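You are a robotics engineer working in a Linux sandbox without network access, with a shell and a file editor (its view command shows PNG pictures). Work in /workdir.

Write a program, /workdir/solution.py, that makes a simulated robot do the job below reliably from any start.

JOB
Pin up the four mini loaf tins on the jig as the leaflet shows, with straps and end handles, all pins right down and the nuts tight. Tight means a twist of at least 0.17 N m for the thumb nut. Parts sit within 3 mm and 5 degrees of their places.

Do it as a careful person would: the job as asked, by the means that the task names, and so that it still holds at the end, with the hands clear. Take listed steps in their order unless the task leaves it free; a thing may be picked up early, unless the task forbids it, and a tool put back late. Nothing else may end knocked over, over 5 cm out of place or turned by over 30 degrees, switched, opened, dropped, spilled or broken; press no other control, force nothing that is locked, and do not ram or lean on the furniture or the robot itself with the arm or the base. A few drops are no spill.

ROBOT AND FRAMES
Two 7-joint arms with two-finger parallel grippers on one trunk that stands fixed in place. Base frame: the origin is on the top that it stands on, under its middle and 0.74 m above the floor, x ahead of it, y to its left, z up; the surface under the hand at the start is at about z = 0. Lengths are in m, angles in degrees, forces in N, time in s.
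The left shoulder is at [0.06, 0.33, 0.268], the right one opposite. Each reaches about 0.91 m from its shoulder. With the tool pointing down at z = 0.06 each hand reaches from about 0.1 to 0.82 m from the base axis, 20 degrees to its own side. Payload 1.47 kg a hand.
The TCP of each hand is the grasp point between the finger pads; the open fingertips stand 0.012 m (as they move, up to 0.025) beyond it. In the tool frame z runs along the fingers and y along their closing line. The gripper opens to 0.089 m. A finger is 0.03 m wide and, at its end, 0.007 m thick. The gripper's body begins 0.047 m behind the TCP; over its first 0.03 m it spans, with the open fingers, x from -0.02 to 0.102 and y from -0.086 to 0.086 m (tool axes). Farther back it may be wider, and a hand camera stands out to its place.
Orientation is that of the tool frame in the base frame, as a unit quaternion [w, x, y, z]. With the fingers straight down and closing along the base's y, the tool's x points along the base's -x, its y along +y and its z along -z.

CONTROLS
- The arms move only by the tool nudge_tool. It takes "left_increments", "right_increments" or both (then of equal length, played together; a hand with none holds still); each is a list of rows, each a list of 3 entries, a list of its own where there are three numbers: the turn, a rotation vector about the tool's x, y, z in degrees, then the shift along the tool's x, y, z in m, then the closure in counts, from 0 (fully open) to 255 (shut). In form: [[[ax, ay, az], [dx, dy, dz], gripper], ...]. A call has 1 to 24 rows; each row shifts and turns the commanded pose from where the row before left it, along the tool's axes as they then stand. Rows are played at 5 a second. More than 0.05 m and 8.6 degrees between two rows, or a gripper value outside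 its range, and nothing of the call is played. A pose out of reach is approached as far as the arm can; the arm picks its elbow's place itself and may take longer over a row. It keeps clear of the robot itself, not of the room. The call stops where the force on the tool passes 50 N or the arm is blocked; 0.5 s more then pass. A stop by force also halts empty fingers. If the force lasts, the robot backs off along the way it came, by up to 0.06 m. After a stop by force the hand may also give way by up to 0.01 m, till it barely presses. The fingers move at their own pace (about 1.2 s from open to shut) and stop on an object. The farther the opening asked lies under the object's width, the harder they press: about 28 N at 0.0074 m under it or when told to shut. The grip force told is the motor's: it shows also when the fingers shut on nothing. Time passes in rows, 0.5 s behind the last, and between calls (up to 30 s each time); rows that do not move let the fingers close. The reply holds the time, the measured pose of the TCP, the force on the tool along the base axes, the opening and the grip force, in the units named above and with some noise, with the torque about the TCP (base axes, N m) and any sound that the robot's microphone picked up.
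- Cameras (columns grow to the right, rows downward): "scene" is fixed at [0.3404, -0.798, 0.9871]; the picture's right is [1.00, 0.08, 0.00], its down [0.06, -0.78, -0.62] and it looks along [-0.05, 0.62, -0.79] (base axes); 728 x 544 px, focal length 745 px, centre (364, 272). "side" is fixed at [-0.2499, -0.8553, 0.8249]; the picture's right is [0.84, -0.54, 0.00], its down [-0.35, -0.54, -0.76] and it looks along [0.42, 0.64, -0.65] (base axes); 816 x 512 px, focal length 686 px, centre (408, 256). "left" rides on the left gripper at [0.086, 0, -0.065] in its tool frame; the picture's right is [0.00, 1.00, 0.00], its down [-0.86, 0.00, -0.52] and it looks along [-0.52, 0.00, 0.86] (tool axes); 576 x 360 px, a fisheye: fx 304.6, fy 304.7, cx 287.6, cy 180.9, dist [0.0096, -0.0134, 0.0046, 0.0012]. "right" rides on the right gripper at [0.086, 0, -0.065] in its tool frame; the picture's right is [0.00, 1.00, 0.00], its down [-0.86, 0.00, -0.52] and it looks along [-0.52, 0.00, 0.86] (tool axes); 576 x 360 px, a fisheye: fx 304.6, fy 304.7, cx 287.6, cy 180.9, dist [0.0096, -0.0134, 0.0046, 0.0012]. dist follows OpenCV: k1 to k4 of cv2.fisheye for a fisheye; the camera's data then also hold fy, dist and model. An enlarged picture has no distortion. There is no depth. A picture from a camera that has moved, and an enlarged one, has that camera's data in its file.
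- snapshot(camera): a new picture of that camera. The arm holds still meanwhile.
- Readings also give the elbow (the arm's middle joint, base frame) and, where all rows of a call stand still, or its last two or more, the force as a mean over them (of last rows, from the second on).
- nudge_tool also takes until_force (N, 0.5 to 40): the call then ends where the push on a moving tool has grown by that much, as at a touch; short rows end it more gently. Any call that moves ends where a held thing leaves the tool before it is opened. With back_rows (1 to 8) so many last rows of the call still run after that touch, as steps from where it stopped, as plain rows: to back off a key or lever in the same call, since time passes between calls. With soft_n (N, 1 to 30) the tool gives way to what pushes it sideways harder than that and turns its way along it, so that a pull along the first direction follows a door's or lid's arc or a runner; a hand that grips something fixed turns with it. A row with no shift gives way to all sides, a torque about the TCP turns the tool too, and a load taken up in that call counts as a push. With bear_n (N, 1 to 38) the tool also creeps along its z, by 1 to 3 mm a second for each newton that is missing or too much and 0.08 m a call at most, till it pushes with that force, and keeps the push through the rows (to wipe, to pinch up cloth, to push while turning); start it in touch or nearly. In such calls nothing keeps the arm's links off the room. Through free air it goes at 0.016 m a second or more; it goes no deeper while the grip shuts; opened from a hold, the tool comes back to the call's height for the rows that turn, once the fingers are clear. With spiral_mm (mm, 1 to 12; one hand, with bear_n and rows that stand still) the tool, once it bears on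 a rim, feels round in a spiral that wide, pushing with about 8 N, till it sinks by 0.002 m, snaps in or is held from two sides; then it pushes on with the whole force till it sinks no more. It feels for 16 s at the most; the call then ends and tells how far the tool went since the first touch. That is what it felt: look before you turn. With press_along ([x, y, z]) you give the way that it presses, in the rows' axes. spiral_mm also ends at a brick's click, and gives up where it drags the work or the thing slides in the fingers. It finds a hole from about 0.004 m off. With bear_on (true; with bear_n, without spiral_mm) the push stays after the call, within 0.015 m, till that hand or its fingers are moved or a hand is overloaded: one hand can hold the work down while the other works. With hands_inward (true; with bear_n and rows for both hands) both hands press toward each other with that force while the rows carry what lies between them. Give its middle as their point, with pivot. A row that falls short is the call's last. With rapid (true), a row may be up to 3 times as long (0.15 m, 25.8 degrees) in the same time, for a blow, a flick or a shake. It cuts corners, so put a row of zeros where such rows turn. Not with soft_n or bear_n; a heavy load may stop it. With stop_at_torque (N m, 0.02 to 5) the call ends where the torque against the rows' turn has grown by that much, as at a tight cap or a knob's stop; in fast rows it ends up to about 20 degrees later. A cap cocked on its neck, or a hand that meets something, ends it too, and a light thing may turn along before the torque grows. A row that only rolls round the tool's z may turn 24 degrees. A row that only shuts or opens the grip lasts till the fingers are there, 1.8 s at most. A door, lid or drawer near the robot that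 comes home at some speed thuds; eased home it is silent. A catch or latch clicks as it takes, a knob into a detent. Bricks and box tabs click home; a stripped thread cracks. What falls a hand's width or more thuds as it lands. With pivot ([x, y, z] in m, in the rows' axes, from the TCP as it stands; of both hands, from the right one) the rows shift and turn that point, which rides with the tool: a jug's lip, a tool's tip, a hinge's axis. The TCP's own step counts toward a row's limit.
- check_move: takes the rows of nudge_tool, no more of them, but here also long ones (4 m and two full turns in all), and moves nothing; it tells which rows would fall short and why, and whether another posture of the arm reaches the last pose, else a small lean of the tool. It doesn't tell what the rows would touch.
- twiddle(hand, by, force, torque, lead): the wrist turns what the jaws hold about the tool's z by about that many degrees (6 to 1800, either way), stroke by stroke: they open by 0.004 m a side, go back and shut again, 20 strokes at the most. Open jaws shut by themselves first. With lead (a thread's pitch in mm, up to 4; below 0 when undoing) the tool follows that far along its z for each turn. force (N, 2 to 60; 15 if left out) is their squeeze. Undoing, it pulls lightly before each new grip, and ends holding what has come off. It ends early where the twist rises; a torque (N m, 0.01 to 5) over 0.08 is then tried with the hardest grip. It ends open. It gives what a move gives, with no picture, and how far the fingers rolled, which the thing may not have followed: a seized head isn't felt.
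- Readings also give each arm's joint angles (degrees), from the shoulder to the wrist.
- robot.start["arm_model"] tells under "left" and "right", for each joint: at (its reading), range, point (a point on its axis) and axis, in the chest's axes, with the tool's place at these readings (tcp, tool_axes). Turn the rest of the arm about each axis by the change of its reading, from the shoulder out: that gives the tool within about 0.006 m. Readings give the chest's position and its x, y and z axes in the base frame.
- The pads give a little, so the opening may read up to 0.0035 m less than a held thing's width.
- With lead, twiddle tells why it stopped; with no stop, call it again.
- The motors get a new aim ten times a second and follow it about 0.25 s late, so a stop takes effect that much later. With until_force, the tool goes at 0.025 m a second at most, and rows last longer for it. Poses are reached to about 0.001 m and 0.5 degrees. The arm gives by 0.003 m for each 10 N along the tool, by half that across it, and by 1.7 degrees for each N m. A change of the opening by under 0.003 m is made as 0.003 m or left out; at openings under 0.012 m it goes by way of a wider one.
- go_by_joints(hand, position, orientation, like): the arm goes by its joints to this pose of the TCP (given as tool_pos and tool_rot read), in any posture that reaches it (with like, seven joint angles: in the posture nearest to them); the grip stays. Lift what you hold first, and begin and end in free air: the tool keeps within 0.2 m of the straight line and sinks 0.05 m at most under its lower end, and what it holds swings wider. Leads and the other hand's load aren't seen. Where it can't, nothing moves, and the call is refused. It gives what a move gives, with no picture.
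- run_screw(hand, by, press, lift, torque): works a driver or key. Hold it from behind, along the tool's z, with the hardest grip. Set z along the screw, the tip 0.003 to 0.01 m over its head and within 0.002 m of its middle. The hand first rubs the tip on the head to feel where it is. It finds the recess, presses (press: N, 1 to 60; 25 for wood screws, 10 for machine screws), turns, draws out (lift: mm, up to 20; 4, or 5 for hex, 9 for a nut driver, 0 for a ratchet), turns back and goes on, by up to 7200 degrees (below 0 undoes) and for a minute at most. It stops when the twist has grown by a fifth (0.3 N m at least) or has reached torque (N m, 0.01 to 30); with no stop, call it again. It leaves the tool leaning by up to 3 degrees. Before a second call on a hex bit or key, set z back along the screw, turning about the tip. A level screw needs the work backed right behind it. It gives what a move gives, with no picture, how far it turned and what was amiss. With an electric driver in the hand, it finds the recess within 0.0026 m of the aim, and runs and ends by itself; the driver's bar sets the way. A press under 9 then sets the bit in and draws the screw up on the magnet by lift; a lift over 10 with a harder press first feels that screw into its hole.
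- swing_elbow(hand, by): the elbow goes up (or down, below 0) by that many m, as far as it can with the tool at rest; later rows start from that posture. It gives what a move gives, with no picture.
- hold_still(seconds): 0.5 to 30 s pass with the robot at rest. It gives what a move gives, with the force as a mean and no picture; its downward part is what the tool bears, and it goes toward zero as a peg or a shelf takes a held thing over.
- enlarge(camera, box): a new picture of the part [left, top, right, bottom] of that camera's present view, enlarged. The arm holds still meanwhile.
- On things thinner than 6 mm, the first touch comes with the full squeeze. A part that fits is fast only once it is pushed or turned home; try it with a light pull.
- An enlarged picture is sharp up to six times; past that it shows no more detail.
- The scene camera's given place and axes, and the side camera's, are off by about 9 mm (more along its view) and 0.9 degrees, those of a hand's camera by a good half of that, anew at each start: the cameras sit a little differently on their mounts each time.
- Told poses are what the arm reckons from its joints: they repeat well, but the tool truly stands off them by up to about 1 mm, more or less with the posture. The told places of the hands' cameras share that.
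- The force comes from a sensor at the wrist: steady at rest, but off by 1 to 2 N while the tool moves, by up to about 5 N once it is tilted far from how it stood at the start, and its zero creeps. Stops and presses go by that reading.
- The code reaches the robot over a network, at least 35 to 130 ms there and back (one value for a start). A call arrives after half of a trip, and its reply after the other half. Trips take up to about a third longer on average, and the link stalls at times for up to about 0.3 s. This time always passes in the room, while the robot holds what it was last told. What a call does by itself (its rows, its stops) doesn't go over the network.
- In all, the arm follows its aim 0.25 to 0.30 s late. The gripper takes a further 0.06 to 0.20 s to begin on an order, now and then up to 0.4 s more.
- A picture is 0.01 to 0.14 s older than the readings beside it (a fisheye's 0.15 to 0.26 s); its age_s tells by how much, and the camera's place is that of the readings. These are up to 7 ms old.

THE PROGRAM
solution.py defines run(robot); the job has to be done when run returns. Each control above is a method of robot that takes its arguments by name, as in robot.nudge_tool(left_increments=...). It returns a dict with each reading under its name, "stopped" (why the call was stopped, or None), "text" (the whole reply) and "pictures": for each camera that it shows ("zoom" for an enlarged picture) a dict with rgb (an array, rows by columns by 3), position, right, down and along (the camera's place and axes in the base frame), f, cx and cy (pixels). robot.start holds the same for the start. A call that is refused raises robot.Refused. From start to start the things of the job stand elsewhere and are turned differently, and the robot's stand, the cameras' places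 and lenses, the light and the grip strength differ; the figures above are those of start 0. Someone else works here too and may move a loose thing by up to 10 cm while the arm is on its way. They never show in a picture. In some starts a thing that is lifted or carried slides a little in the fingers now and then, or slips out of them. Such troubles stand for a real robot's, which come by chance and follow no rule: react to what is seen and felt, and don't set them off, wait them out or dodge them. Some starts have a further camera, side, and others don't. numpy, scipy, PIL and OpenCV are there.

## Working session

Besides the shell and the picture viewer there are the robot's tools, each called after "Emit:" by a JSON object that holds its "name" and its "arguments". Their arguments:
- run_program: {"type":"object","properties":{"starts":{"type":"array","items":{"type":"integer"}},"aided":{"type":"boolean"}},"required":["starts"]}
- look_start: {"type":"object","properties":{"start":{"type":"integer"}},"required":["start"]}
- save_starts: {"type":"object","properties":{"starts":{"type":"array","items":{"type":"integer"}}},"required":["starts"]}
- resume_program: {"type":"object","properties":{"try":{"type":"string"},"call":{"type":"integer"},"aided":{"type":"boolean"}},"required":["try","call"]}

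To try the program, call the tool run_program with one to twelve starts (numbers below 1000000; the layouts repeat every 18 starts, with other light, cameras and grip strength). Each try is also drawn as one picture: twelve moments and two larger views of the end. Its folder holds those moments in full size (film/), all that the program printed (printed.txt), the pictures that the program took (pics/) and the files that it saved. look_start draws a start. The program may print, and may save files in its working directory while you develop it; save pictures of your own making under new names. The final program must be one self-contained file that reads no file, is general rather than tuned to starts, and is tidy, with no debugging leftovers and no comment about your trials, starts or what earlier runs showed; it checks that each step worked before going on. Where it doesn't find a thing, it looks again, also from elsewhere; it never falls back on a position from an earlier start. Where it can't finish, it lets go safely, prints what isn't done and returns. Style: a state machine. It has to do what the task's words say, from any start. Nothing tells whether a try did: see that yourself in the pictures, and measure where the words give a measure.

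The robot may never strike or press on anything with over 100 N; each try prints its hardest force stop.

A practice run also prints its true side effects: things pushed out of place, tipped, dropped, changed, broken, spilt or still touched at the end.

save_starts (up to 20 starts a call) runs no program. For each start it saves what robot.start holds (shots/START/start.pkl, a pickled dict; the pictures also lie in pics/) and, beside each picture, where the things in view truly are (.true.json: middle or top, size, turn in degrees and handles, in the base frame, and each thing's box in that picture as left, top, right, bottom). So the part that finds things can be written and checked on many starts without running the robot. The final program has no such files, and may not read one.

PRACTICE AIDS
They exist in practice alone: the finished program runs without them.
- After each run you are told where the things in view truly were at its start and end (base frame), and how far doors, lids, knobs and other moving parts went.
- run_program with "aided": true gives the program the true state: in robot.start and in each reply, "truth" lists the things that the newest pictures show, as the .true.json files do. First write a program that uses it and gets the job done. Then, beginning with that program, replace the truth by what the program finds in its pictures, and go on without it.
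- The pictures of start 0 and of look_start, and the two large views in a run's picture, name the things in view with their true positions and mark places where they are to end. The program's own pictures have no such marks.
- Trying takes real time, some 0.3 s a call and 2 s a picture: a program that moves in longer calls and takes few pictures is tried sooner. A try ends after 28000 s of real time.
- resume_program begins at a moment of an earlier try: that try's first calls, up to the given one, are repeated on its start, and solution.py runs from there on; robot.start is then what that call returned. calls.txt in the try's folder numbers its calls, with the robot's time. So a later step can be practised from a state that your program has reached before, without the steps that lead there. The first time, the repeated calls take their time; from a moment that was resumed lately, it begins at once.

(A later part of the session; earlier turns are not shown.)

```bash
cd /workdir; cat src/45*.py src/50*.py
```

```text
# ---------------------------------------------------------------------------
# The parts.  A part's frame has z up, as it sits on the jig, from the face that
# it rests on there; x runs along a flat part's length.
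# ---------------------------------------------------------------------------

FINGER_HALF_WIDTH = 0.015
FINGERTIP = 0.025


@dataclass(eq=False)
class Kind:
    name: str
    half: tuple             # half length and half width of its top face
    top: float              # height of that face
    tint: tuple             # the mix of colour channels that sets it off from wood
    rest: float             # its height where it is laid out
    supply: tuple           # where on the bench, from the jig, the search begins
    opening: float          # of the fingers that go round it
    width: float            # of the fingers that hold it
    hover: float            # distance from which it is looked at before the grip
    depth: float            # how far it goes down into or over its seat
    cruise: float           # height at which it is carried over the bench

    def lowest(self, place):
        return apply(place, self.hull)[:, 2].min()

    def highest(self, place):
        return apply(place, self.hull)[:, 2].max()

    def footing(self, place):
        """The height of what a part in this pose rests on."""
        return self.lowest(place)

    def centre(self, place):
        return apply(place, self.middle)


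@dataclass(eq=False)
class Flat(Kind):
    """A part made of sheet."""
    period: int             # turn after which it looks the same
    outline: np.ndarray     # edges seen from above; those of weight 1 tell it apart
    tips: list              # where the fingertips may go, the best first
    tilts: tuple            # how the fingers may lean
    leans: list             # (roll, pitch) with which it may lie against things

    def __post_init__(self):
        self.middle = (0, 0, min(self.top, 0.042))
        self.hull = np.array([(u * self.half[0], v * self.half[1], z) for u in np.linspace(-1, 1, 5)
                              for v in (-1, 1) for z in (0, self.outline[:, 2].max())])

    def edges(self, place, eye, held):
        return self.outline

    def distance(self, points):
        x, y, z = points.T
        return np.maximum(np.maximum(abs(x) - self.half[0], abs(y) - self.half[1]) - 0.06 * self.top,
                          z - self.hull[:, 2].max())

    def overlap(self, a, b):
        return (abs((inverse(a) @ b)[:2, 3]) < 1.7 * np.array(self.half)).all()

    def attitudes(self, yaw, astray):
        return [flat(0, 0, 0, yaw + turn) @ pose(turn=(*lean, 0)) for turn in range(0, self.period, 180)
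                for lean in [(0, 0)] + self.leans * astray]

    def spread(self, place, loose):
        return np.array([0.003, 0.003, 0.004 * loose, 5 * loose, 5 * loose, 3])

    def grips(self, part, level):
        """(effort, the part's pose, the tool's pose in its frame) for each way to take it."""
        for x, y, z in self.tips:
            z = max(z, level + 0.0003 - part[2, 3])
            for facing in (0, 180):
                for tilt in self.tilts:
                    tip = (x, y, z + 0.008 * abs(np.sin(np.radians(tilt))))
                    yield (abs(tilt) / 30 + 30 * abs(x), part,
                           fingers_down(tip, facing, tilt) @ pose((0, 0, -FINGERTIP)))


@dataclass(eq=False)
class Round(Kind):
    """A turned part with a head."""
    profile: list           # cylinders (low, high, radius), the head first
    bore: float             # radius of a hole along its axis, or 0
    bite: float             # how far the fingertips go past the head's middle
    socket: tuple           # height and radius of the hole that shows its seat
    lying: float            # its lean when it lies on its side

    period = 45

    def __post_init__(self):
        self.middle = (0, 0, np.mean(self.profile[0][:2]))
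        self.hull = np.vstack([circle(0, 0, z, radius, 8, start=-22.5)[:, :3]
                               for low, high, radius in self.profile for z in (low, high)])

    def sunk(self, place):
        """Whether it stands with its shank in a hole."""
        return place[2, 2] > 0.95 and self.profile[-1][0] < 0

    def footing(self, place):
        return place[2, 3] if self.sunk(place) else self.lowest(place)

    def edges(self, place, eye, held):
        """The rims and flanks that show from an eye point."""
        eye = apply(inverse(place), eye)
        profile = [part for part in self.profile if held or part[0] >= 0 or not self.sunk(place)]
        side = np.cross((0, 0, 1), eye) / np.hypot(*eye[:2])
        slant = np.hypot(*eye[:2]) / np.linalg.norm(eye)
        edges = []
        for index, (low, high, radius) in enumerate(profile):
            weight = 0.5 if index else 1
            edges += [line(flank + (0, 0, low + 0.001), flank + (0, 0, high - 0.001),
                           round(slant * (high - low) / 0.0012), weight)
                      for flank in (radius * side, -radius * side)]
            edges += [circle(0, 0, z, radius, 28, weight) for z in (low, high) if radius > 0.003]
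        edges = np.vstack(edges)
        sight = edges[:, :3] + np.linspace(-0.04, 0.04, 81)[:, None, None] * eye / np.linalg.norm(eye)
        edges = edges[(self.distance(sight, profile) > -0.0003).all(0)]
        if self.bore and slant < 0.9:
            edges = np.vstack([edges, circle(0, 0, self.top * (eye[2] > 0), self.bore, 20, 0.9)])
        return edges

    def distance(self, points, profile=None):
        radial, z = np.hypot(points[..., 0], points[..., 1]), points[..., 2]
        return np.min([np.max([radial - radius, low - z, z - high], 0)
                       for low, high, radius in profile or self.profile], 0)

    def overlap(self, a, b):
        return np.linalg.norm((self.centre(a) - self.centre(b))[:2]) < 1.55 * self.half[0]

    def attitudes(self, yaw, astray):
        others = [pose(turn=(0, 180, 0))] + [flat(0, 0, 0, turn) @ pose(turn=(0, lean, 0))
                                             for turn in range(0, 360, 15) for lean in {90, self.lying}]
        return [np.eye(4)] + others * astray

    def spread(self, place, loose):
        height = 0.003 * loose
        if abs(place[2, 2]) > 0.95:
            return np.array([0.003, 0.003, height, 5 * loose, 5 * loose, 0])
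        return np.array([height, 0.003, 0.003, 8, 12 * loose, 0])

    def grips(self, part, level):
        """(effort, the part's pose, the tool's pose in its frame) for each way to take it.
        A part that must be stood up is taken aslant, in a corner of the pads."""
        centre, upright = self.centre(part), part[2, 2] > 0.95
        if abs(part[2, 2]) > 0.95:
            facings = range(0, 360, 45)
        else:
            facings = bearing(part[:3, 2]) + np.array([0, 180])
        room = centre[2] - self.footing(part) - 0.0007
        for facing in facings:
            for tilt in (0, 15, -15) + (35, 45, 55) * (not upright):
                sine, cosine = abs(np.sin(np.radians(tilt))), np.cos(np.radians(tilt))
                bite = self.bite if upright else 0.0045
                aside = np.clip(FINGER_HALF_WIDTH - (room - bite * cosine) / (sine + 1e-9), 0, 0.0115)
                tool = fingers_down(centre, facing, tilt) @ pose((aside * np.sign(tilt), 0, bite - FINGERTIP))
                frame = part @ flat(0, 0, 0, bearing(tool[:3, 1] @ part[:3, :3]) - 90)
                yield abs(tilt) / 30, frame, inverse(frame) @ tool


def holes(places, z, radius):
    return np.vstack([circle(x, 0, z, radius) for x in places])


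def long_edge(half_x, y, z, count=12):
    return line((0.004 - half_x, y, z), (half_x - 0.004, y, z), count, 0.05)


def end_edges(half_x, low_y, high_y, z):
    return np.vstack([line((x, low_y + 0.004, z), (x, high_y - 0.004, z), 6, 0.05)
                      for x in (-half_x, half_x)])


def leans(rolls, pitches):
    return ([(sign * roll, 0) for roll in rolls for sign in (-1, 1)]
            + [(0, sign * pitch) for pitch in pitches for sign in (-1, 1)])


GREY = (0, -1, -1)

TIN = Flat(
    "tin", half=(0.051, 0.023), top=0.042, tint=GREY, rest=0.0, supply=(-0.03, 0.3),
    opening=0.068, width=0.05, hover=0.07, depth=0.04, cruise=0.05, period=180,
    outline=np.vstack([holes(ROWS, 0.042, 0.0024), end_edges(0.051, -0.023, 0.023, 0.041),
                       long_edge(0.051, -0.023, 0.041), long_edge(0.051, 0.023, 0.041)]),
    tips=[(x, 0, 0.021) for x in (0, 0.025, -0.025)], tilts=(0, 15, -15, 30, -30),
    leans=leans((15, 30), (10, 20, 30)))
STRAP = Flat(
    "strap", half=(0.189, 0.01), top=0.0025, tint=GREY, rest=0.0142, supply=(0.14, 0),
    opening=0.034, width=0.02, hover=0.06, depth=0.021, cruise=0.03, period=180,
    outline=np.vstack([holes(FORMERS, 0.0025, 0.0024), holes(STUDS, 0.0025, 0.0033),
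                       end_edges(0.189, -0.01, 0.01, 0.0025),
                       long_edge(0.189, -0.01, 0.0025, 48), long_edge(0.189, 0.01, 0.0025, 48)]),
    tips=[(0, 0, -0.0027)], tilts=(0,), leans=leans((), (3,)))
PIN = Round(
    "pin", half=(0.007, 0.007), top=0.02, tint=(0, 1, -0.3), rest=0.025, supply=(-0.04, -0.29),
    opening=0.028, width=0.0137, hover=0.04, depth=0.02, cruise=0.053,
    profile=[(0.0072, 0.0198, 0.0063), (0, 0.0072, 0.0061), (-0.017, 0, 0.00215), (-0.02, -0.017, 0.001)],
    bore=0, bite=0.008, socket=(0.0, 0.0024), lying=90)
HANDLE = Flat(                          # its lip stands on the +y side
    "end handle", half=(0.048, 0.016), top=0.0025, tint=GREY, rest=0.0, supply=(0.15, -0.3),
    opening=0.016, width=0.0023, hover=0.06, depth=0.018, cruise=0.04, period=360,
    outline=np.vstack([holes(ROWS, 0.0025, 0.0033), end_edges(0.048, -0.013, 0.019, 0.0025),
                       long_edge(0.048, -0.013, 0.0025), long_edge(0.041, 0.0178, 0.017)]),
    tips=[(0, 0.0178, 0.006)], tilts=(0, 15, -15), leans=leans((15, 30), (10, 20)))
NUT = Round(
    "thumb nut", half=(0.013, 0.013), top=0.027, tint=(0, -1, 1), rest=0.004, supply=(-0.04, -0.33),
    opening=0.038, width=0.0247, hover=0.04, depth=0.009, cruise=0.04,
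    profile=[(0.0163, 0.0267, 0.0123), (0, 0.0163, 0.0075)],
    bore=0.0032, bite=0.0027, socket=(-0.006, 0.0033), lying=73)

# The leaflet's steps: each part with its seat on the jig.
STEPS = ([(TIN, flat(0, y, 0.018)) for y in FORMERS]
         + [(STRAP, flat(x, 0, 0.06, 90)) for x in ROWS]
         + [(PIN, flat(x, y, 0.0625)) for y in FORMERS for x in ROWS]
         + [(HANDLE, flat(0, y, 0.0625, 0 if y > 0 else 180)) for y in STUDS]
         + [(NUT, flat(x, y, 0.071)) for y in STUDS for x in ROWS])
NUT_TRAVEL = 0.0063     # from set on to tight
NUT_TORQUE = 0.25


# ---------------------------------------------------------------------------
# Seeing the parts
# ---------------------------------------------------------------------------


def in_sight(view, kind, place, held=False):
    """The samples of a part's outline that the picture shows past the fingers."""
    outline = kind.edges(place, view.eye, held)
    points = apply(place, outline[:, :3])
    return outline[view.shows(view.pixels(points), 4) & clear_of_fingers(view, points)]


def likeness(view, kind, place, held=False):
    """Support for a part: its telling edges and its other edges must both show."""
    outline = in_sight(view, kind, place, held)
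    telling = outline[:, 6] == 1
    if telling.sum() < 14:
        return 0.0
    blur = 1.2 * np.clip(round(0.0003 / view.pixel_size(place[:3, 3])), 1, 3)
    scores = [support(view, group, place, blur) for group in (outline[telling], outline[~telling]) if len(group)]
    return min(np.mean(scores), 1.25 * min(scores))


def glimpses(view, kind, rest):
    """Rough middles and headings of the patches that have a part's colour and size."""
    square = isinstance(kind, Flat)
    step, margin = (0.003 if square else 0.002), 0.008
    height = rest + kind.middle[2]
    above = view.eye[2] - height
    middle = view.eye[:2] + 0.5 * above * view.camera[:2, 2] / max(-view.camera[2, 2], 0.5)
    reach = np.clip(1.3 * above, 0.2, 0.42)
    colours, points, seen = view.plan(flat(*middle, height), reach, reach, step)
    tint = colours @ np.float32(kind.tint)
    tint = np.clip(np.where(seen, tint - np.median(tint[seen]), 0), -0.1, 0.6).astype(np.float32)
    count = int((np.hypot(*kind.half) + margin) / step)
    x, y = np.meshgrid(*[np.arange(-count, count + 1) * step] * 2)
    yaws = np.arange(0, 180, np.degrees(0.008 / kind.half[0])) if square else [0.0]
    matches = []
    for yaw in yaws:
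        u, v, _ = np.moveaxis(apply(flat(0, 0, 0, -yaw), np.stack([x, y, 0 * x], -1)), -1, 0)
        outside = (np.maximum(abs(u) - kind.half[0], abs(v) - kind.half[1]) if square
                   else np.hypot(u, v) - kind.half[0])
        face, rim = (np.float32(mask / mask.sum()) for mask in (outside <= 0, (outside > 0) & (outside <= margin)))
        on_face, on_rim = cv2.filter2D(tint, -1, face), cv2.filter2D(tint, -1, rim)
        variance = cv2.filter2D(tint ** 2, -1, (face + rim) / 2) - (on_face + on_rim) ** 2 / 4
        matches.append((on_face - on_rim) / 2 / np.sqrt(np.maximum(variance, 0) + 0.05 ** 2))
    matches = np.array(matches)
    return [(points[row, column], yaws[matches[:, row, column].argmax()])
            for row, column in peaks(matches.max(0), 0.4, 2 * int(kind.half[1] / step) + 1)[:24]]


def resting_poses(view, kind, point, yaw, bench, astray):
    """The poses in which a part might rest with its middle seen at a point: as
    it is laid out or, if parts are astray, any way up on whatever is there."""
    poses = []
    for attitude in kind.attitudes(yaw, astray):
        for level in bench.levels if astray else [kind.rest]:
            middle = kind.centre(attitude)
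            height = level + middle[2] - kind.footing(attitude)
            seen = point + (view.eye - point) * (height - point[2]) / (view.eye[2] - point[2])
            place = pose(seen - middle) @ attitude
            if not astray or bench.bears(apply(place, kind.hull), level):
                poses.append(place)
    return poses


def pin_down(view, kind, starts, reach, loose=False):
    """A resting part's exact pose near one of the expected ones: (pose, likeness)."""
    size = view.pixel_size(starts[0][:3, 3])
    step = max(1.3 * size, reach / (5 if len(starts) > 2 else 9))
    blur = 1.2 * np.clip(round(step / size), 1, 4)
    arcs = np.arange(-int(reach / step), int(reach / step) + 1) * step if isinstance(kind, Flat) else [0]
    leads = []
    for start in starts:
        outline = in_sight(view, kind, start)
        if len(outline) >= 20:
            tries = np.vstack([shifts(reach, step) @ start @ flat(0, 0, 0, np.degrees(arc / kind.half[0]))
                               for arc in arcs])
            scores = support(view, outline[::1 + len(outline) // 70], tries, blur)
            leads.append((scores.max(), tries[scores.argmax()]))
    best = starts[0], 0.0
    for _, lead in sorted(leads, key=lambda entry: -entry[0])[:5]:
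        for freedom in range(1 + loose):
            outline = in_sight(view, kind, lead)
            if len(outline) >= 20:
                lead = fit(view, outline, lead, kind.spread(lead, freedom), max(1.2 * step, 0.0007))
                score = likeness(view, kind, lead) - 0.05 * freedom
                best = max(best, (lead, score), key=lambda entry: entry[1])
    return best


def spot(view, kind, bench, astray):
    """All parts of a kind that a picture shows."""
    found = []
    for rest in {kind.rest, 0.03 if astray and isinstance(kind, Flat) else kind.rest}:
        for point, yaw in glimpses(view, kind, rest):
            place, score = pin_down(view, kind, resting_poses(view, kind, point, yaw, bench, False), 0.008)
            found.append((place, score))
            if astray and score < 0.88 and (starts := resting_poses(view, kind, point, yaw, bench, True)):
                place, score = pin_down(view, kind, starts, 0.008, True)
                found.append((place, score - 0.03))
    parts = []
    for place, score in sorted(found, key=lambda entry: -entry[1]):
        if score > 0.66 and not any(kind.overlap(other, place) for other in parts):
            parts.append(place)
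    return parts


def in_grip(view, kind, expected):
    """A held part's pose, which may have slid between the pads: (pose, likeness)."""

    def fitted(start):
        outline = in_sight(view, kind, start, True)
        if len(outline) < 20:
            return start, 0.0
        spread = (0.002, 0.0007, 0.002, 1, 2, 0.7 * isinstance(kind, Flat))
        found = fit(view, outline, start, spread, 0.0012, expected)
        return found, likeness(view, kind, found, True)

    near, outline = fitted(expected), in_sight(view, kind, expected, True)
    if near[1] > 0.85 or len(outline) < 20:
        return near
    slides = np.array([expected @ pose((x, y, z), (0, pitch, 0))
                       for x in np.arange(-0.012, 0.0121, 0.001) for y in (-0.001, 0, 0.001)
                       for z in np.arange(-0.009, 0.0091, 0.003) for pitch in range(-12, 13, 4)])
    far = fitted(slides[support(view, outline[::2], slides, 2.4).argmax()])
    return far if far[1] > near[1] + 0.05 else near


def sight_socket(view, kind, seat):
    """The seat shifted onto the hole that a pin or a nut goes to, where that shows."""
    height, radius = kind.socket
    hole = shifted(seat, z=height)
    sight = view.eye - hole[:3, 3]
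    if sight[2] < 0.5 * np.linalg.norm(sight):
        return seat
    hole = flat(*hole[:3, 3], bearing(sight))
    found, score = locate(view, circle(0, 0, 0, radius, 24, 1, -110, 220), hole, 0.002)
    return shifted(seat, *(found - hole)[:2, 3]) if score > 0.6 and gap(found, hole) < 0.0025 else seat
```

```bash
cd /workdir; cat src/55*.py
```

```text
# ---------------------------------------------------------------------------
# Keeping clear of the room
# ---------------------------------------------------------------------------

SIDE_WALL = 0.55    # from the jig's middle, along it
# Low things round the jig as (least x, most x, least y, most y, top): its foot,
# the pins' block, the nuts' tray with its pegs, and the straps' rack.
FIXTURES = np.array([(-0.069, 0.069, -0.2, 0.2, 0.012), (-0.122, 0.041, -0.317, -0.238, 0.025),
                     (-0.122, 0.041, -0.372, -0.317, 0.004),
                     *((x - 0.003, x + 0.003, -0.359, -0.353, 0.012) for x in (-0.105, -0.062, -0.019, 0.024)),
                     (0.102, 0.182, -0.108, -0.092, 0.0142), (0.102, 0.182, 0.092, 0.108, 0.0142),
                     (0.137, 0.147, -0.1, 0.1, 0.008)])
WORK = (-0.055, 0.055, -0.195, 0.195)
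# What a part may come to lie on, and the height of its top.
SUPPORTS = np.array([(-1, 1, -1, 1, 0.0), *FIXTURES[1:3], (0.102, 0.182, -0.19, 0.19, 0.0155),
                     (*WORK, 0.016), (*WORK, 0.06)])


def beside(boxes, x, y):
    """Level distances from points to boxes; below zero inside them."""
    boxes = np.atleast_2d(boxes)[:, :, None]
    return np.max([boxes[:, 0] - x, x - boxes[:, 1], boxes[:, 2] - y, y - boxes[:, 3]], 0)


def as_balls(points, radius=0.0):
    return np.c_[points, np.full(len(points), radius)]


def hand_balls(tool, opening):
    """Balls (x, y, z, radius) round the camera, the gripper's body and the wrist."""
    side = 0.025 + opening / 2
    balls = np.array([(0.086, 0, -0.065, 0.024), (0.05, 0, -0.1, 0.025), (-0.04, 0, -0.125, 0.036),
                      (0, side, -0.064, 0.018), (0, -side, -0.064, 0.018),
                      (0, 0, -0.11, 0.05), (0, 0, -0.2, 0.055), (0, 0, -0.3, 0.07)])
    return np.c_[apply(tool, balls[:, :3]), balls[:, 3]]


def finger_balls(tool, opening):
    points = [(x, side * (opening / 2 + 0.0035), fingertip_reach(opening) - back)
              for x in (-0.011, 0, 0.011) for side in (-1, 1) for back in (0.004, 0.016, 0.028)]
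    return as_balls(apply(tool, points), 0.004)


class Bench:
    """What is known of the work place: the jig's pose and the loose parts."""

    levels = np.unique(SUPPORTS[:, 4])

    def __init__(self):
        self.jig = None
        self.loose = {kind: [] for kind, _ in STEPS}

    def local(self, points):
        return apply(inverse(self.jig), points).T

    def on_jig(self, point):
        return beside(WORK, *self.local(point)[:2]).item() < 0

    def bears(self, points, level):
        """Whether there is something of this height under any of the points."""
        x, y, _ = self.local(points)
        return (beside(SUPPORTS[SUPPORTS[:, 4] == level], x, y) < 0.003).any()

    def clearance(self, balls):
        """Least distance between balls and the jig, the bench, the leaflet
        behind the straps, the bowls beside it and the two walls."""
        x, y, z = self.local(balls[:, :3])
        distances = [np.maximum(beside(WORK, x, y)[0], z - 0.08),
                     z,
                     np.max([0.865 * (0.195 + 0.58 * z - x), abs(y) - 0.215, z - 0.265], 0),
                     np.max([0.26 - x, z - 0.06], 0),
                     0.385 - x,
                     SIDE_WALL - y]
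        return (np.min(distances, 0) - balls[:, 3]).min()

    def elbow_room(self, balls, part, level):
        """Least distance between balls and the low things that stand higher
        than a level, the loose parts among them, but for one."""
        x, y, z = self.local(balls[:, :3])
        boxes = FIXTURES[FIXTURES[:, 4] > level + 0.002]
        if not self.on_jig(part[:3, 3]):
            boxes = np.vstack([boxes, (*WORK, 0.08)])
        distances = list(np.maximum(beside(boxes, x, y), z - boxes[:, 4:]))
        distances += [kind.distance(apply(inverse(place), balls[:, :3]))
                      for kind, places in self.loose.items() for place in places if place is not part]
        return (np.min(distances, 0) - balls[:, 3]).min() if distances else 1.0

    def note(self, kind, places):
        """Takes in new sightings of loose parts, in place of older ones."""
        for place in places:
            x, y, _ = self.local(place[:3, 3])
            if x < (0.2 if abs(y) < 0.21 else 0.3):
                self.forget(kind, place)
                self.loose[kind].append(place)

    def forget(self, kind, place):
        self.loose[kind] = [other for other in self.loose[kind] if not kind.overlap(other, place)]

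    def route(self, hand, start, goal, opening):
        """Stops from one pose to another, as low as the things on the bench allow."""
        for height in (0.16, 0.21, 0.28):
            ends = [at_height(end, max(end[2, 3], height)) for end in (start, goal)]
            way = hand.path(ends[1:], 0.04, 15, ends[0])
            if self.clearance(np.vstack([hand_balls(tool, opening) for tool in way])) > 0.008:
                break
        return [*ends, goal]

    def carrying_routes(self, hand, kind, start, goal, held):
        """Ways to bring a held part over a goal, the safest first: low, and beside
        the jig rather than over it, so that a part which slips comes to no harm."""
        end = inverse(self.jig) @ goal
        x, y, _ = self.local((start @ held)[:3, 3])
        goal_x, goal_y, _ = end[:3, 3]
        low = max([kind.cruise] + [kind.highest(place) + 0.008 for place in self.loose[kind]])
        high = max(0.095, kind.lowest(end) + kind.depth + 0.019)
        last = high if self.on_jig(goal[:3, 3]) else low
        lane = 0.095 + abs(apply(end, kind.hull)[:, 0] - goal_x).max()
        entry = np.sign(y) * np.clip(abs(y), 0.21 + np.hypot(*kind.half), 0.3) if abs(y) > 0.2 else y
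        lanes = sorted((-lane, lane), key=lambda side: abs(side - goal_x) + 0.2 * abs(side - x))
        plans = [[(goal_x, goal_y, low)],
                 *([(side, entry, low), (side, goal_y, low), (side, goal_y, last), (goal_x, goal_y, last)]
                   for side in lanes),
                 *([(x, y, height), (goal_x, goal_y, height)] for height in (high, 0.14))]
        for plan in plans:
            stops = [self.jig @ shifted(end, px - goal_x, py - goal_y, pz - kind.lowest(end)) @ inverse(held)
                     for px, py, pz in plan]
            load = np.vstack([apply(tool @ held, kind.hull) for tool in hand.path(stops, 0.02, 10, start)])
            if plan[0][2] >= high or self.clearance(as_balls(load)) > 0.007:
                yield stops + [shifted(goal, z=kind.depth + 0.008) @ inverse(held)]

    def passable(self, hand, stops, opening):
        """Whether hand and arm get through the stops without touching the room."""
        tools = hand.path(stops, 0.06, 15)
        postures = hand.arm.follow(hand.read("joint angles"), tools)
        for track, margin in (([hand_balls(tool, opening) for tool in tools], 0.003),
                              ([hand.arm.balls(angles) for angles in postures], 0.012)):
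            room = [self.clearance(balls) for balls in track]
            if min(room) < min(margin, room[0] - 0.002):
                return False
        # A tightly folded arm swings its elbow out, which needs room.
        folded = np.maximum(-62 - postures[:, 1], postures[:, 3] - 178)
        cramped = self.local((*hand.shoulder, 0))[1] > SIDE_WALL - 0.42
        if cramped and folded.max() > max(folded[0], 0):
            return False
        return hand.reaches(stops)


def strain(hand, tool):
    """A cost that grows as a pose nears the limits of the arm."""
    radius = hand.radius(tool @ pose(WRIST))
    return 25 * max(0.25 - radius, 0) + 25 * max(radius - 0.66, 0) + (hand.twist(tool) / 180) ** 4


def viewpoints(hand, target, distance):
    """Tool poses whose camera looks at a target, as (cost, pose), the handiest first."""
    found = []
    for turn in range(-135, 136, 45):
        for tilt in (0, 15):
            axes = fingers_down((0, 0, 0), hand.heading(flat(*target)) + turn, tilt)
            tool = pose(target - apply(axes @ CAMERA_MOUNT, (0, -0.1 * distance, distance))) @ axes
            cramped = 10 * max(0.33 - hand.radius(tool @ pose(WRIST)), 0)
            found.append((strain(hand, tool) + cramped + abs(turn) / 400 - tilt / 100, tool))
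    return sorted(found, key=lambda entry: entry[0])
```

```bash
cd /workdir; cat src/60*.py; cat w/drop.py; cat w/t12.py; cat w/lib.py
```

```text
# ---------------------------------------------------------------------------
# The job, as a state machine: each state is a method that returns the next.
# ---------------------------------------------------------------------------

# Calibration views: turn from the arm's heading, tilt, height, place along the jig.
CALIBRATION_VIEWS = [(130, 0, 0.14, 0), (45, 0, 0.13, 0.08), (-45, 0, 0.14, -0.08),
                     (-130, 0, 0.13, 0), (-90, 25, 0.16, 0.06), (-30, 0, 0.19, -0.05)]
# Places on the bench, from the jig, that a search looks at.
LOOKOUTS = [(0.03, 0.32), (-0.16, 0.2), (-0.15, 0.42), (0.14, 0.42), (0.14, 0), (-0.14, -0.03),
            (-0.04, -0.3), (0.15, -0.3), (-0.18, -0.24), (0.03, -0.46)]
MOST_SETBACKS = 8


@dataclass
class Errand:
    """One way to bring a part to its seat."""
    cost: float
    part: np.ndarray
    grip: np.ndarray        # the tool's pose in the part's frame
    seats: list             # equivalent poses of the seat, the handiest first


class Job:
    def __init__(self, robot):
        self.robot = robot
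        self.hands = [Hand(robot, side) for side in ("left", "right")]
        self.hand = None
        self.bench = Bench()
        self.steps = list(STEPS)
        self.setbacks = []
        self.kind = self.errand = self.seat = self.held = self.lookouts = None

    def run(self):
        state = self.find_jig
        while state:
            try:
                state = state()
            except (Setback, self.robot.Refused) as trouble:
                self.setbacks.append(str(trouble))
                state = self.recover if len(self.setbacks) < MOST_SETBACKS else self.give_up

    # -- getting about -------------------------------------------------------

    def park(self, hand):
        """Takes a hand up and out of the other's way."""
        if hand.side == "left":
            goal = fingers_down((*(hand.shoulder + (0.32, -0.03)), 0.6), 0)
        else:
            goal = fingers_down((*(hand.shoulder + (0.25, -0.24)), 0.42), -45)
        hand.raise_elbow()
        hand.move(at_height(hand.aim, max(hand.aim[2, 3], 0.16)), goal)

    def use(self, hand):
        if hand is not self.hand:
            self.hand = self.hands[1 - self.hands.index(hand)]
            self.park(self.hand)
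            self.hand = hand
        if hand.jig is not None:
            self.bench.jig = hand.jig
        hand.raise_elbow()

    def able_hands(self):
        return [hand for hand in self.hands if hand.jig is not None]

    def travel(self, goal):
        """Goes to a pose over the top of things, if there is a way."""
        hand, opening = self.hand, self.hand.read("width")
        stops = self.bench.route(hand, hand.aim, goal, opening)
        if not self.bench.passable(hand, stops, opening):
            return False
        hand.move(*stops, settle=2)
        return True

    def look_at(self, target, distance, skip=0):
        """A wide picture of a place on the bench, or None if no hand gets there."""
        choices = {hand: viewpoints(hand, target, distance) for hand in self.able_hands()}
        for hand in sorted(choices, key=lambda h: choices[h][0][0] + 0.5 * (h is not self.hand)):
            self.use(hand)
            hand.open_to(OPEN)
            for _, tool in choices[hand][skip:skip + 8]:
                if self.bench.clearance(hand_balls(tool, OPEN)) > 0.02 and self.travel(tool):
                    return hand.snapshot()
        return None

    def look_for(self, place, reach):
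        """The present kind of part near a pose, in a close picture: (pose, likeness)."""
        points = apply(place, self.kind.outline[:, :3])
        view = self.hand.look(np.vstack([points + (x, y, 0) for x in (-reach, reach) for y in (-reach, reach)]))
        return pin_down(view, self.kind, place, reach, self.hand.read("width"))

    # -- states: getting ready -----------------------------------------------

    def find_jig(self):
        self.use(self.hands[0])
        hand = self.hand
        start = min(self.robot.start["left_tool_pos"][1], 0.45)
        views = [(start, 0), (start - 0.15, -30), (start, 40), (start - 0.3, 0)]
        for y, facing in np.roll(views, -len(self.setbacks), 0):
            hand.move(fingers_down((0.4, y, 0.36), facing, 12), settle=1)
            jig, match = spot_jig(hand.snapshot())
            if match > 0.5:
                self.bench.jig = jig
                return self.calibrate
        raise Setback("the jig was not found")

    def calibrate(self):
        """Each hand that works at the jig learns its camera's mount from the formers' holes."""
        for hand in self.hands:
            if hand.jig is None and hand.radius(self.bench.jig) < 0.55:
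                self.use(hand)
                self.calibrate_hand(hand)
        if not self.able_hands():
            raise Setback("the jig is out of reach")
        return self.next_step

    def calibrate_hand(self, hand):
        jig, shots, misfit = self.bench.jig, [], None
        way_round = 1 if hand.twist_now() > 0 else -1
        for turn, tilt, height, y in CALIBRATION_VIEWS:
            axes = fingers_down((0, 0, 0), hand.heading(jig) + way_round * turn, tilt)
            if self.travel(pose(apply(jig, (0, y, FORMER_TOP)) - apply(axes, (0, 0, height - FORMER_TOP))) @ axes):
                view = hand.look(apply(jig, FORMER_HOLES), 30)
                sightings = sight_former_holes(view, jig, 0.024 if len(shots) < 2 else 0.008)
                if len(sightings) >= 3:
                    shots.append((view, sightings))
                    hand.mount, jig, misfit = solve_mount(shots, at_height(jig, 0))
        if len(shots) < 4 or misfit > 0.0007:
            hand.mount = CAMERA_MOUNT
            raise Setback(f"the {hand.side} camera did not make out the formers' holes")
        hand.jig = self.bench.jig = jig

    # -- states: fetching a part ---------------------------------------------

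    def next_step(self):
        if not self.steps:
            return self.retreat
        self.kind = self.steps[0][0]
        self.setbacks, self.errand, self.held = [], None, None
        self.begin_search()
        return self.approach if self.bench.loose[self.kind] else self.search

    def begin_search(self):
        order = sorted(LOOKOUTS, key=lambda place: np.linalg.norm(np.subtract(place, self.kind.supply)))
        self.lookouts = [(place, skip) for skip in (0, 3) for place in order]

    def search(self):
        """Looks from one place after another until a part is seen."""
        kind = self.kind
        if not self.lookouts:
            self.setbacks.append(f"no {kind.name} was found within reach")
            return self.give_up
        place, skip = self.lookouts.pop(0)
        view = self.look_at(apply(self.bench.jig, (*place, 0.02)), 0.34 if kind.period else 0.23, skip)
        if view is not None:
            self.bench.note(kind, spot(view, kind, kind.rest, OPEN))
        return self.approach if self.bench.loose[kind] else self.search

    def errands(self, hand):
        """The ways in which a hand might fetch one of the known parts, the best first."""
        kind, bench, found = self.kind, self.bench, []
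        seats = [hand.jig @ self.steps[0][1] @ flat(0, 0, 0, yaw) for yaw in range(0, 360, kind.period or 45)]
        for effort, grip in kind.grips:
            puts = [(strain(hand, seat @ grip), hand.twist(seat @ grip), seat) for seat in seats
                    if bench.clearance(hand_balls(seat @ grip, kind.opening)) > 0.004]
            for part in bench.loose[kind]:
                pick = part @ grip
                body = hand_balls(pick, kind.opening)
                room = min(bench.clearance(body),
                           bench.elbow_room(np.vstack([body, finger_balls(pick, kind.opening)]), part))
                ends = sorted(((cost + abs(twist - hand.twist(pick)) / 400, seat) for cost, twist, seat in puts
                               if kind is not STRAP or abs(wrap(yaw_of(seat) - yaw_of(part))) <= 90),
                              key=lambda end: end[0])
                if ends and room > 0.001:
                    cost = effort + strain(hand, pick) + ends[0][0] + 100 * max(0.012 - room, 0)
                    found.append(Errand(cost, part, grip, [seat for _, seat in ends[:3]]))
        return sorted(found, key=lambda errand: errand.cost)

    def lifted(self, errand):
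        """The tool's pose with an errand's part raised to where it is carried."""
        kind = self.kind
        rise = max(kind.cruise - kind.bottom - errand.part[2, 3], 0.015)
        return shifted(errand.part @ errand.grip, z=rise)

    def approach(self):
        """Goes to where the fingers point at a part that can be taken to the seat."""
        kind, bench = self.kind, self.bench
        choices = {hand: errands for hand in self.able_hands() if (errands := self.errands(hand))}
        for hand in sorted(choices, key=lambda h: choices[h][0].cost + 0.4 * (h is not self.hand)):
            if choices[hand][0].cost > 6:
                continue
            self.use(hand)
            for errand in choices[hand][:40]:
                pick = errand.part @ errand.grip
                way_in = bench.route(hand, hand.aim, pick @ pose((0, 0, -kind.hover)), kind.opening)
                if not bench.passable(hand, way_in + [pick], kind.opening):
                    continue
                hand.closure = hand.counts(kind.opening)
                hand.move(*way_in, settle=2)
                lift = self.lifted(errand)
                for seat in errand.seats:
                    if any(bench.passable(hand, [pick, lift, *route, seat @ errand.grip], kind.opening)
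                           for route in bench.carrying_routes(hand, kind, lift, seat, inverse(errand.grip))):
                        self.errand, self.seat = errand, seat
                        return self.examine
        if kind is TIN:
            return self.drag
        bench.loose[kind] = []
        return self.search

    def examine(self):
        """A last look at the part, which may have been moved."""
        kind, bench, errand = self.kind, self.bench, self.errand
        found, score = self.look_for(errand.part, 0.01)
        if score < 0.6:
            bench.forget(kind, errand.part)
            bench.note(kind, spot(self.hand.snapshot(), kind, errand.part[2, 3], kind.opening))
            self.begin_search()
            raise Setback(f"the {kind.name} was no longer where it had been seen")
        if not kind.period:
            found = flat(*found[:3, 3], yaw_of(errand.part))
        moved = gap(found, errand.part) > 0.005 or abs(wrap(yaw_of(found) - yaw_of(errand.part))) > 3
        bench.forget(kind, errand.part)
        bench.note(kind, [found])
        errand.part = found
        self.hand.move(found @ errand.grip @ pose((0, 0, -(kind.hover if moved else 0.6 * kind.hover))),
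                       settle=2 * moved)
        return self.examine if moved else self.grasp

    def grasp(self):
        kind, hand, errand = self.kind, self.hand, self.errand
        pick = errand.part @ errand.grip
        if hand.feel(pick, 5, 0.005) > 0.002:
            raise Setback(f"the fingers met something on the way to the {kind.name}")
        hand.shut()
        if not hand.holds(kind.width):
            raise Setback(f"the fingers did not close on the {kind.name}")
        self.bench.forget(kind, errand.part)
        self.held = inverse(hand.measured()) @ errand.part
        hand.move(self.lifted(errand), step=0.012)
        return self.carry

    def drag(self):
        raise Setback("no tin can be gripped where it lies")

    # -- states: setting it in -----------------------------------------------

    def tool_for(self, seat, above=0.0):
        return shifted(seat, z=above) @ inverse(self.held)

    def carry(self):
        kind, hand = self.kind, self.hand
        for route in self.bench.carrying_routes(hand, kind, hand.aim, self.seat, self.held):
            if self.bench.passable(hand, route, kind.width):
                hand.move(*route, step=0.03, settle=2)
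                return self.align
        raise Setback(f"there is no way to carry the {kind.name} to its seat")

    def align(self):
        """Measures the part in the fingers and brings it exactly over its seat."""
        kind, hand = self.kind, self.hand
        for _ in range(3):
            if not hand.holds(kind.width):
                raise Setback(f"the {kind.name} slipped out")
            expected = hand.measured() @ self.held
            points = apply(expected, (kind.outline if kind.held_outline is None else kind.held_outline)[:, :3])
            view = hand.look(np.vstack([points, self.seat[:3, 3]]), 25)
            found, score = in_grip(view, kind, expected, hand.read("width"))
            if score < 0.5:
                raise Setback(f"the {kind.name} was not made out between the fingers")
            if not kind.period:
                found = found @ flat(0, 0, 0, -yaw_of(inverse(expected) @ found))
            self.held = inverse(view.tool) @ found
            if kind.socket:
                self.seat = sight_socket(view, kind, self.seat)
            over = self.tool_for(self.seat, kind.depth + 0.008)
            small = np.linalg.norm((over - hand.aim)[:3, 3]) < 0.004
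            hand.move(over, step=0.01, settle=0 if small else 2)
            if small:
                break
        return self.insert

    def insert(self):
        kind, hand = self.kind, self.hand
        home = self.tool_for(self.seat)

        def shortfall():
            return hand.measured()[2, 3] - home[2, 3]

        hand.move(shifted(home, z=kind.depth + 0.004), step=0.01)
        hand.feel(shifted(home, z=-0.002), 4, 0.0025)
        if shortfall() > 0.004:
            hand.bear(8, 10)
        if shortfall() > 0.004:
            hand.bear(12 if kind is PIN else 8, 2, spiral_mm=3.5)
        if shortfall() > 0.004 or not hand.holds(kind.width):
            raise Setback(f"the {kind.name} did not go onto its seat")
        hand.open_to(kind.width + 0.013)
        self.held = None
        return self.tighten if kind is NUT else self.check

    def tighten(self):
        """Runs the nut down with the fingers upright over the stud."""
        hand = self.hand
        height = self.seat[2, 3] + 0.044
        for _ in range(7):
            hand.move(fingers_down((*self.seat[:2, 3], height), yaw_of(hand.aim)), step=0.01)
            if hand.twiddle(NUT_TORQUE):
                return self.check
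            height = max(hand.aim[2, 3], self.seat[2, 3] + 0.045 - NUT_TRAVEL)
        raise Setback("the thumb nut did not get tight")

    def check(self):
        """Looks whether the part sits in its place, and feels whether pins and nuts are down."""
        kind, hand = self.kind, self.hand
        seat = shifted(self.seat, z=-NUT_TRAVEL * (kind is NUT))
        hand.move(shifted(hand.aim, z=kind.hover), step=0.02, settle=2)
        found, score = self.look_for(seat, 0.005)
        if score < 0.35 or gap(found, seat) > 0.003:
            raise Setback(f"the {kind.name} was not seen in its place")
        if kind.socket and abs(self.touch_top(seat)) > 0.0015:
            raise Setback(f"the {kind.name} is not right down")
        self.steps.pop(0)
        return self.next_step

    def touch_top(self, seat):
        """Presses on a seated part with shut fingers; returns how far it stands proud."""
        hand = self.hand
        hand.closure = hand.counts(0.004)
        top = fingers_down((*seat[:2, 3], seat[2, 3] + self.kind.top + fingertip_reach(0.004)), yaw_of(hand.aim))
        hand.move(shifted(top, z=0.02), settle=3)
        hand.move(shifted(top, z=0.007), step=0.01)
        hand.feel(shifted(top, z=-0.005), 6, 0.002)
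        proud = hand.measured()[2, 3] - top[2, 3]
        hand.move(shifted(top, z=0.02), step=0.01)
        return proud

    # -- states: trouble and the end -----------------------------------------

    def back_off(self):
        hand = self.hand
        hand.adopt()
        if hand.aim[2, 3] < 0.15:
            hand.move(hand.aim @ pose((0, 0, -0.04)), step=0.015)

    def recover(self):
        if self.kind is None:
            self.back_off()
            return self.find_jig
        hand = self.hand
        if self.held is not None and hand.holds(self.kind.width):
            hand.move(shifted(hand.aim, z=0.015), step=0.01)
            return self.carry
        self.held = None
        hand.open_to(self.kind.opening)
        self.back_off()
        return self.approach if self.bench.loose[self.kind] else self.search

    def give_up(self):
        left = Counter(kind.name for kind, _ in self.steps)
        print(f"Stopped because {self.setbacks[-1]}. Not done:",
              ", ".join(f"{count} x {name}" for name, count in left.items()))
        return self.retreat

    def retreat(self):
        try:
            self.back_off()
            self.hand.open_to(OPEN)
            self.park(self.hand)
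        except (Setback, self.robot.Refused) as trouble:
            print(f"The hand is not parked: {trouble}.")
        return None


def run(robot):
    Job(robot).run()
# practice only: let go of chosen parts somewhere on their way, then photograph where they lie
import random
rng=random.Random()
_carry=Job.carry
def photo(self,target,dist,skip=0):
    v=self.look_at(np.array(target),dist,skip)
    return v
def carry(self):
    kind,hand=self.kind,self.hand
    n=sum(k is kind for k,_ in self.steps)
    if not DROP(self,kind,n):
        return _carry(self)
    for route in self.bench.carrying_routes(hand,kind,hand.aim,self.seat,self.held):
        if self.bench.passable(hand,route,kind.width): break
    poses=hand.path(route,0.03,8.0)
    k=0 if rng.random()<0.3 else rng.randrange(len(poses)-1)
    rows=hand.rows(poses); last=min(k+3,len(poses)-1)
    for r in rows[k:]: r[2]=hand.counts(kind.width+0.014)
    rows=rows[:last+1]
    while rows:
        hand.reading=self.robot.nudge_tool(**{hand.side+'_increments':rows[:24]}); rows=rows[24:]
    hand.closure=hand.counts(kind.width+0.014); hand.adopt()
    at=poses[min(k+1,last)]@self.held; self.held=None
    hand.move(shifted(hand.aim,z=0.05),settle=6)
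    first=len(ROBOT.log)
    photo(self,(*at[:2,3],0.02),0.3)
    T=[o for o in ROBOT.truth if o.get('name')==NAMES[kind.name] and 'centre' in o]
    known=[apply(p,(0,0,0)) for p in self.bench.loose[kind]]+[apply(self.bench.jig@s,(0,0,0)) for k_,s in STEPS if k_ is kind]+SEEN
    T=[o for o in T if min(np.linalg.norm(np.array(o['centre'])[:2]-q[:2]) for q in known)>0.006]
    o=min(T,key=lambda o:np.linalg.norm(np.array(o['centre'])[:2]-at[:2,3])) if T else None
    print('DROP',kind.name,'row %d/%d'%(k,len(poses)),'at',np.round((inverse(self.bench.jig)@at)[:3,3],3),'->',o and (np.round(apply(inverse(self.bench.jig),o['centre']),3),o.get('turn'),o.get('tilt')),'pics from #%d'%first)
    tgt=np.array(o['centre']) if o else np.array((*at[:2,3],0.02))
    if o: SEEN.append(tgt)
    v=photo(self,tgt,0.2,rng.randrange(3))
    if v is not None and o: self.hand.look(tgt+np.array([(x,y,0) for x in(-1,1) for y in(-1,1)])*(kind.half[0]+0.025))
    MOUNTS[self.hand.side]=self.hand.mount
    pickle.dump(({h.side:(h.mount,h.jig) for h in self.hands}),open('cal.pkl','wb'))
    self.steps.pop(0)
    if STOP(self,kind,n): self.steps=[]
    return self.next_step
SEEN=[]; MOUNTS={}
Job.carry=carry
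_init=Job.__init__
def init(self,robot):
    _init(self,robot)
    rng.seed(int(robot.start['pictures']['scene']['rgb'][::7,::7].sum()))
    global MODE; MODE=rng.random()
Job.__init__=init
exec(open('/workdir/w/lib.py').read())
import time
from multiprocessing import Pool
KINDS={'pin':PIN,'nut':NUT,'tin':TIN,'handle':HANDLE,'strap':STRAP}
NAMES={'tin':'mini loaf tin','strap':'flat strap','pin':'tack pin','end handle':'end handle','thumb nut':'thumb nut'}
def work(a):
    r,i,k=a; kind=KINDS[k]
    view,jig,truth,w,n=VV[r][i]; b=Bench(); b.jig=jig
    t=time.time(); P=spot(view,kind,b,True); t=time.time()-t
    T=[o for o in truth or [] if o.get('name')==NAMES[kind.name] and 'centre' in o]
    out=[]
    for p in P:
        c=apply(p,{'tin':(0,0,.021),'strap':(0,0,.00125),'pin':(0,0,0),'end handle':(0,.003,.0085)}.get(kind.name,(0,0,0)))
        lean=np.degrees(np.arccos(np.clip(p[2,2],-1,1))); s='%.2f l%.0f z%.0f'%(likeness(view,kind,p),lean,1000*kind.footing(p))
        if T:
            o=min(T,key=lambda o:np.linalg.norm(o['centre']-c)); s+=' e%.0f/%d'%(1000*np.linalg.norm(c-o['centre']),o['tilt'])
        out.append(s)
    im=draw(view,[(in_sight(view,kind,p),p,s,(0,255,0)) for p,s in zip(P,out)],1 if n=='snapshot' else 0.62)
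    cv2.putText(im,'%s #%d'%(r[4:],i),(5,15),0,0.5,(255,255,0),1)
    return '%s #%d %.0fs '%(r[4:],i,t)+' | '.join(out),im
jobs=[]; VV={}
for a in sys.argv[2:]:
    r,ids=a.split(':'); r=r if '_' in r else '014_start'+r; VV[r]=run_views(r)
    if '-' in ids: lo,hi=map(int,ids.split('-')); ids=[i for i in VV[r] if lo<=i<=hi and VV[r][i][4]=='snapshot']
    else: ids=map(int,ids.split(','))
    jobs+=[(r,i,sys.argv[1]) for i in ids]
with Pool(8) as p: R=p.map(work,jobs)
for s,_ in R: print(s)
sheet('/workdir/w/m1.png',[im for _,im in R][:9],3)
import glob,pickle,sys
for f in sorted(glob.glob('/workdir/src/*.py')): exec(compile(open(f).read(),f,'exec'),globals())
sys.path.insert(0,'/workdir/w')
from rd import load,save
np.set_printoptions(precision=4,suppress=True,linewidth=200)
def toolview(pic,reading,side,mount):
    axes=np.eye(4); axes[:3,:3]=np.stack([pic['right'],pic['down'],pic['along']],-1)
    return View(pic,pose(reading[side+'_tool_pos'],turn_of(axes@inverse(CAMERA_MOUNT))),mount,reading[side+"_width"])
def frames(log):
    reading=log[0][2]
    for i,(n,k,d,_) in enumerate(log):
        if 'left_tool_pos' in d: reading=d
        if n in('snapshot','enlarge') and k['camera'] in('left','right'):
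            yield i,n,k['camera'],list(d['pictures'].values())[0],reading,d.get('truth')
def draw(view,items,scale=1):
    im=cv2.resize(view.lens['rgb'],None,fx=scale,fy=scale,interpolation=cv2.INTER_CUBIC)
    for outline,place,text,col in items:
        px=(view.pixels(apply(place,outline[:,:3]))+0.5)*scale-0.5
        for p in px:
            if np.all(np.abs(p)<5000): cv2.circle(im,tuple(int(round(v*16)) for v in p),14,col,-1,cv2.LINE_AA,4)
        c=px.mean(0)
        if text and np.all(np.abs(c)<5000): cv2.putText(im,text,tuple(int(v) for v in c),0,0.45,col,1,cv2.LINE_AA)
    return im
def sheet(name,ims,cols):
    h=max(i.shape[0] for i in ims); w=max(i.shape[1] for i in ims)
    W=np.zeros((h*(-(-len(ims)//cols)),w*cols,3),np.uint8)
    for k,i in enumerate(ims): W[k//cols*h:k//cols*h+i.shape[0],k%cols*w:k%cols*w+i.shape[1]]=i
    save(name,W)
def run_views(r):
    L=load('/workdir/runs/%s/log.pkl'%r); cal=pickle.load(open('/workdir/runs/%s/cal.pkl'%r,'rb'))
    return {f[0]:(toolview(f[3],f[4],f[2],cal[f[2]][0]),cal[f[2]][1],f[5],f[4][f[2]+'_width'],f[1]) for f in frames(L)}
def ortho(view,jig,x0,x1,y0,y1,z,res=0.0005):
    y,x=np.meshgrid(np.arange(y1,y0,-res),np.arange(x1,x0,-res))
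    px=view.pixels(apply(jig,np.stack([x,y,0*x+z],-1))).astype(np.float32)
    im=cv2.remap(view.lens['rgb'],px,None,cv2.INTER_CUBIC); im=np.clip(255*(im/255.)**0.7,0,255).astype(np.uint8)
    for g in np.arange(np.ceil(x0/.02)*.02,x1,.02):
        r=int(round((x1-g)/res)); im[r:r+1,::4]=(0,255,255); cv2.putText(im,'%d'%round(g*1000),(0,r),0,.35,(255,255,0))
    for g in np.arange(np.ceil(y0/.02)*.02,y1,.02):
        c=int(round((y1-g)/res)); im[::4,c:c+1]=(0,255,255); cv2.putText(im,'%d'%round(g*1000),(c,10),0,.35,(255,255,0))
    cv2.putText(im,'z=%g eye %s'%(z,np.round(apply(inverse(jig),view.eye),2)),(30,im.shape[0]-5),0,.45,(255,255,255))
    return im
```

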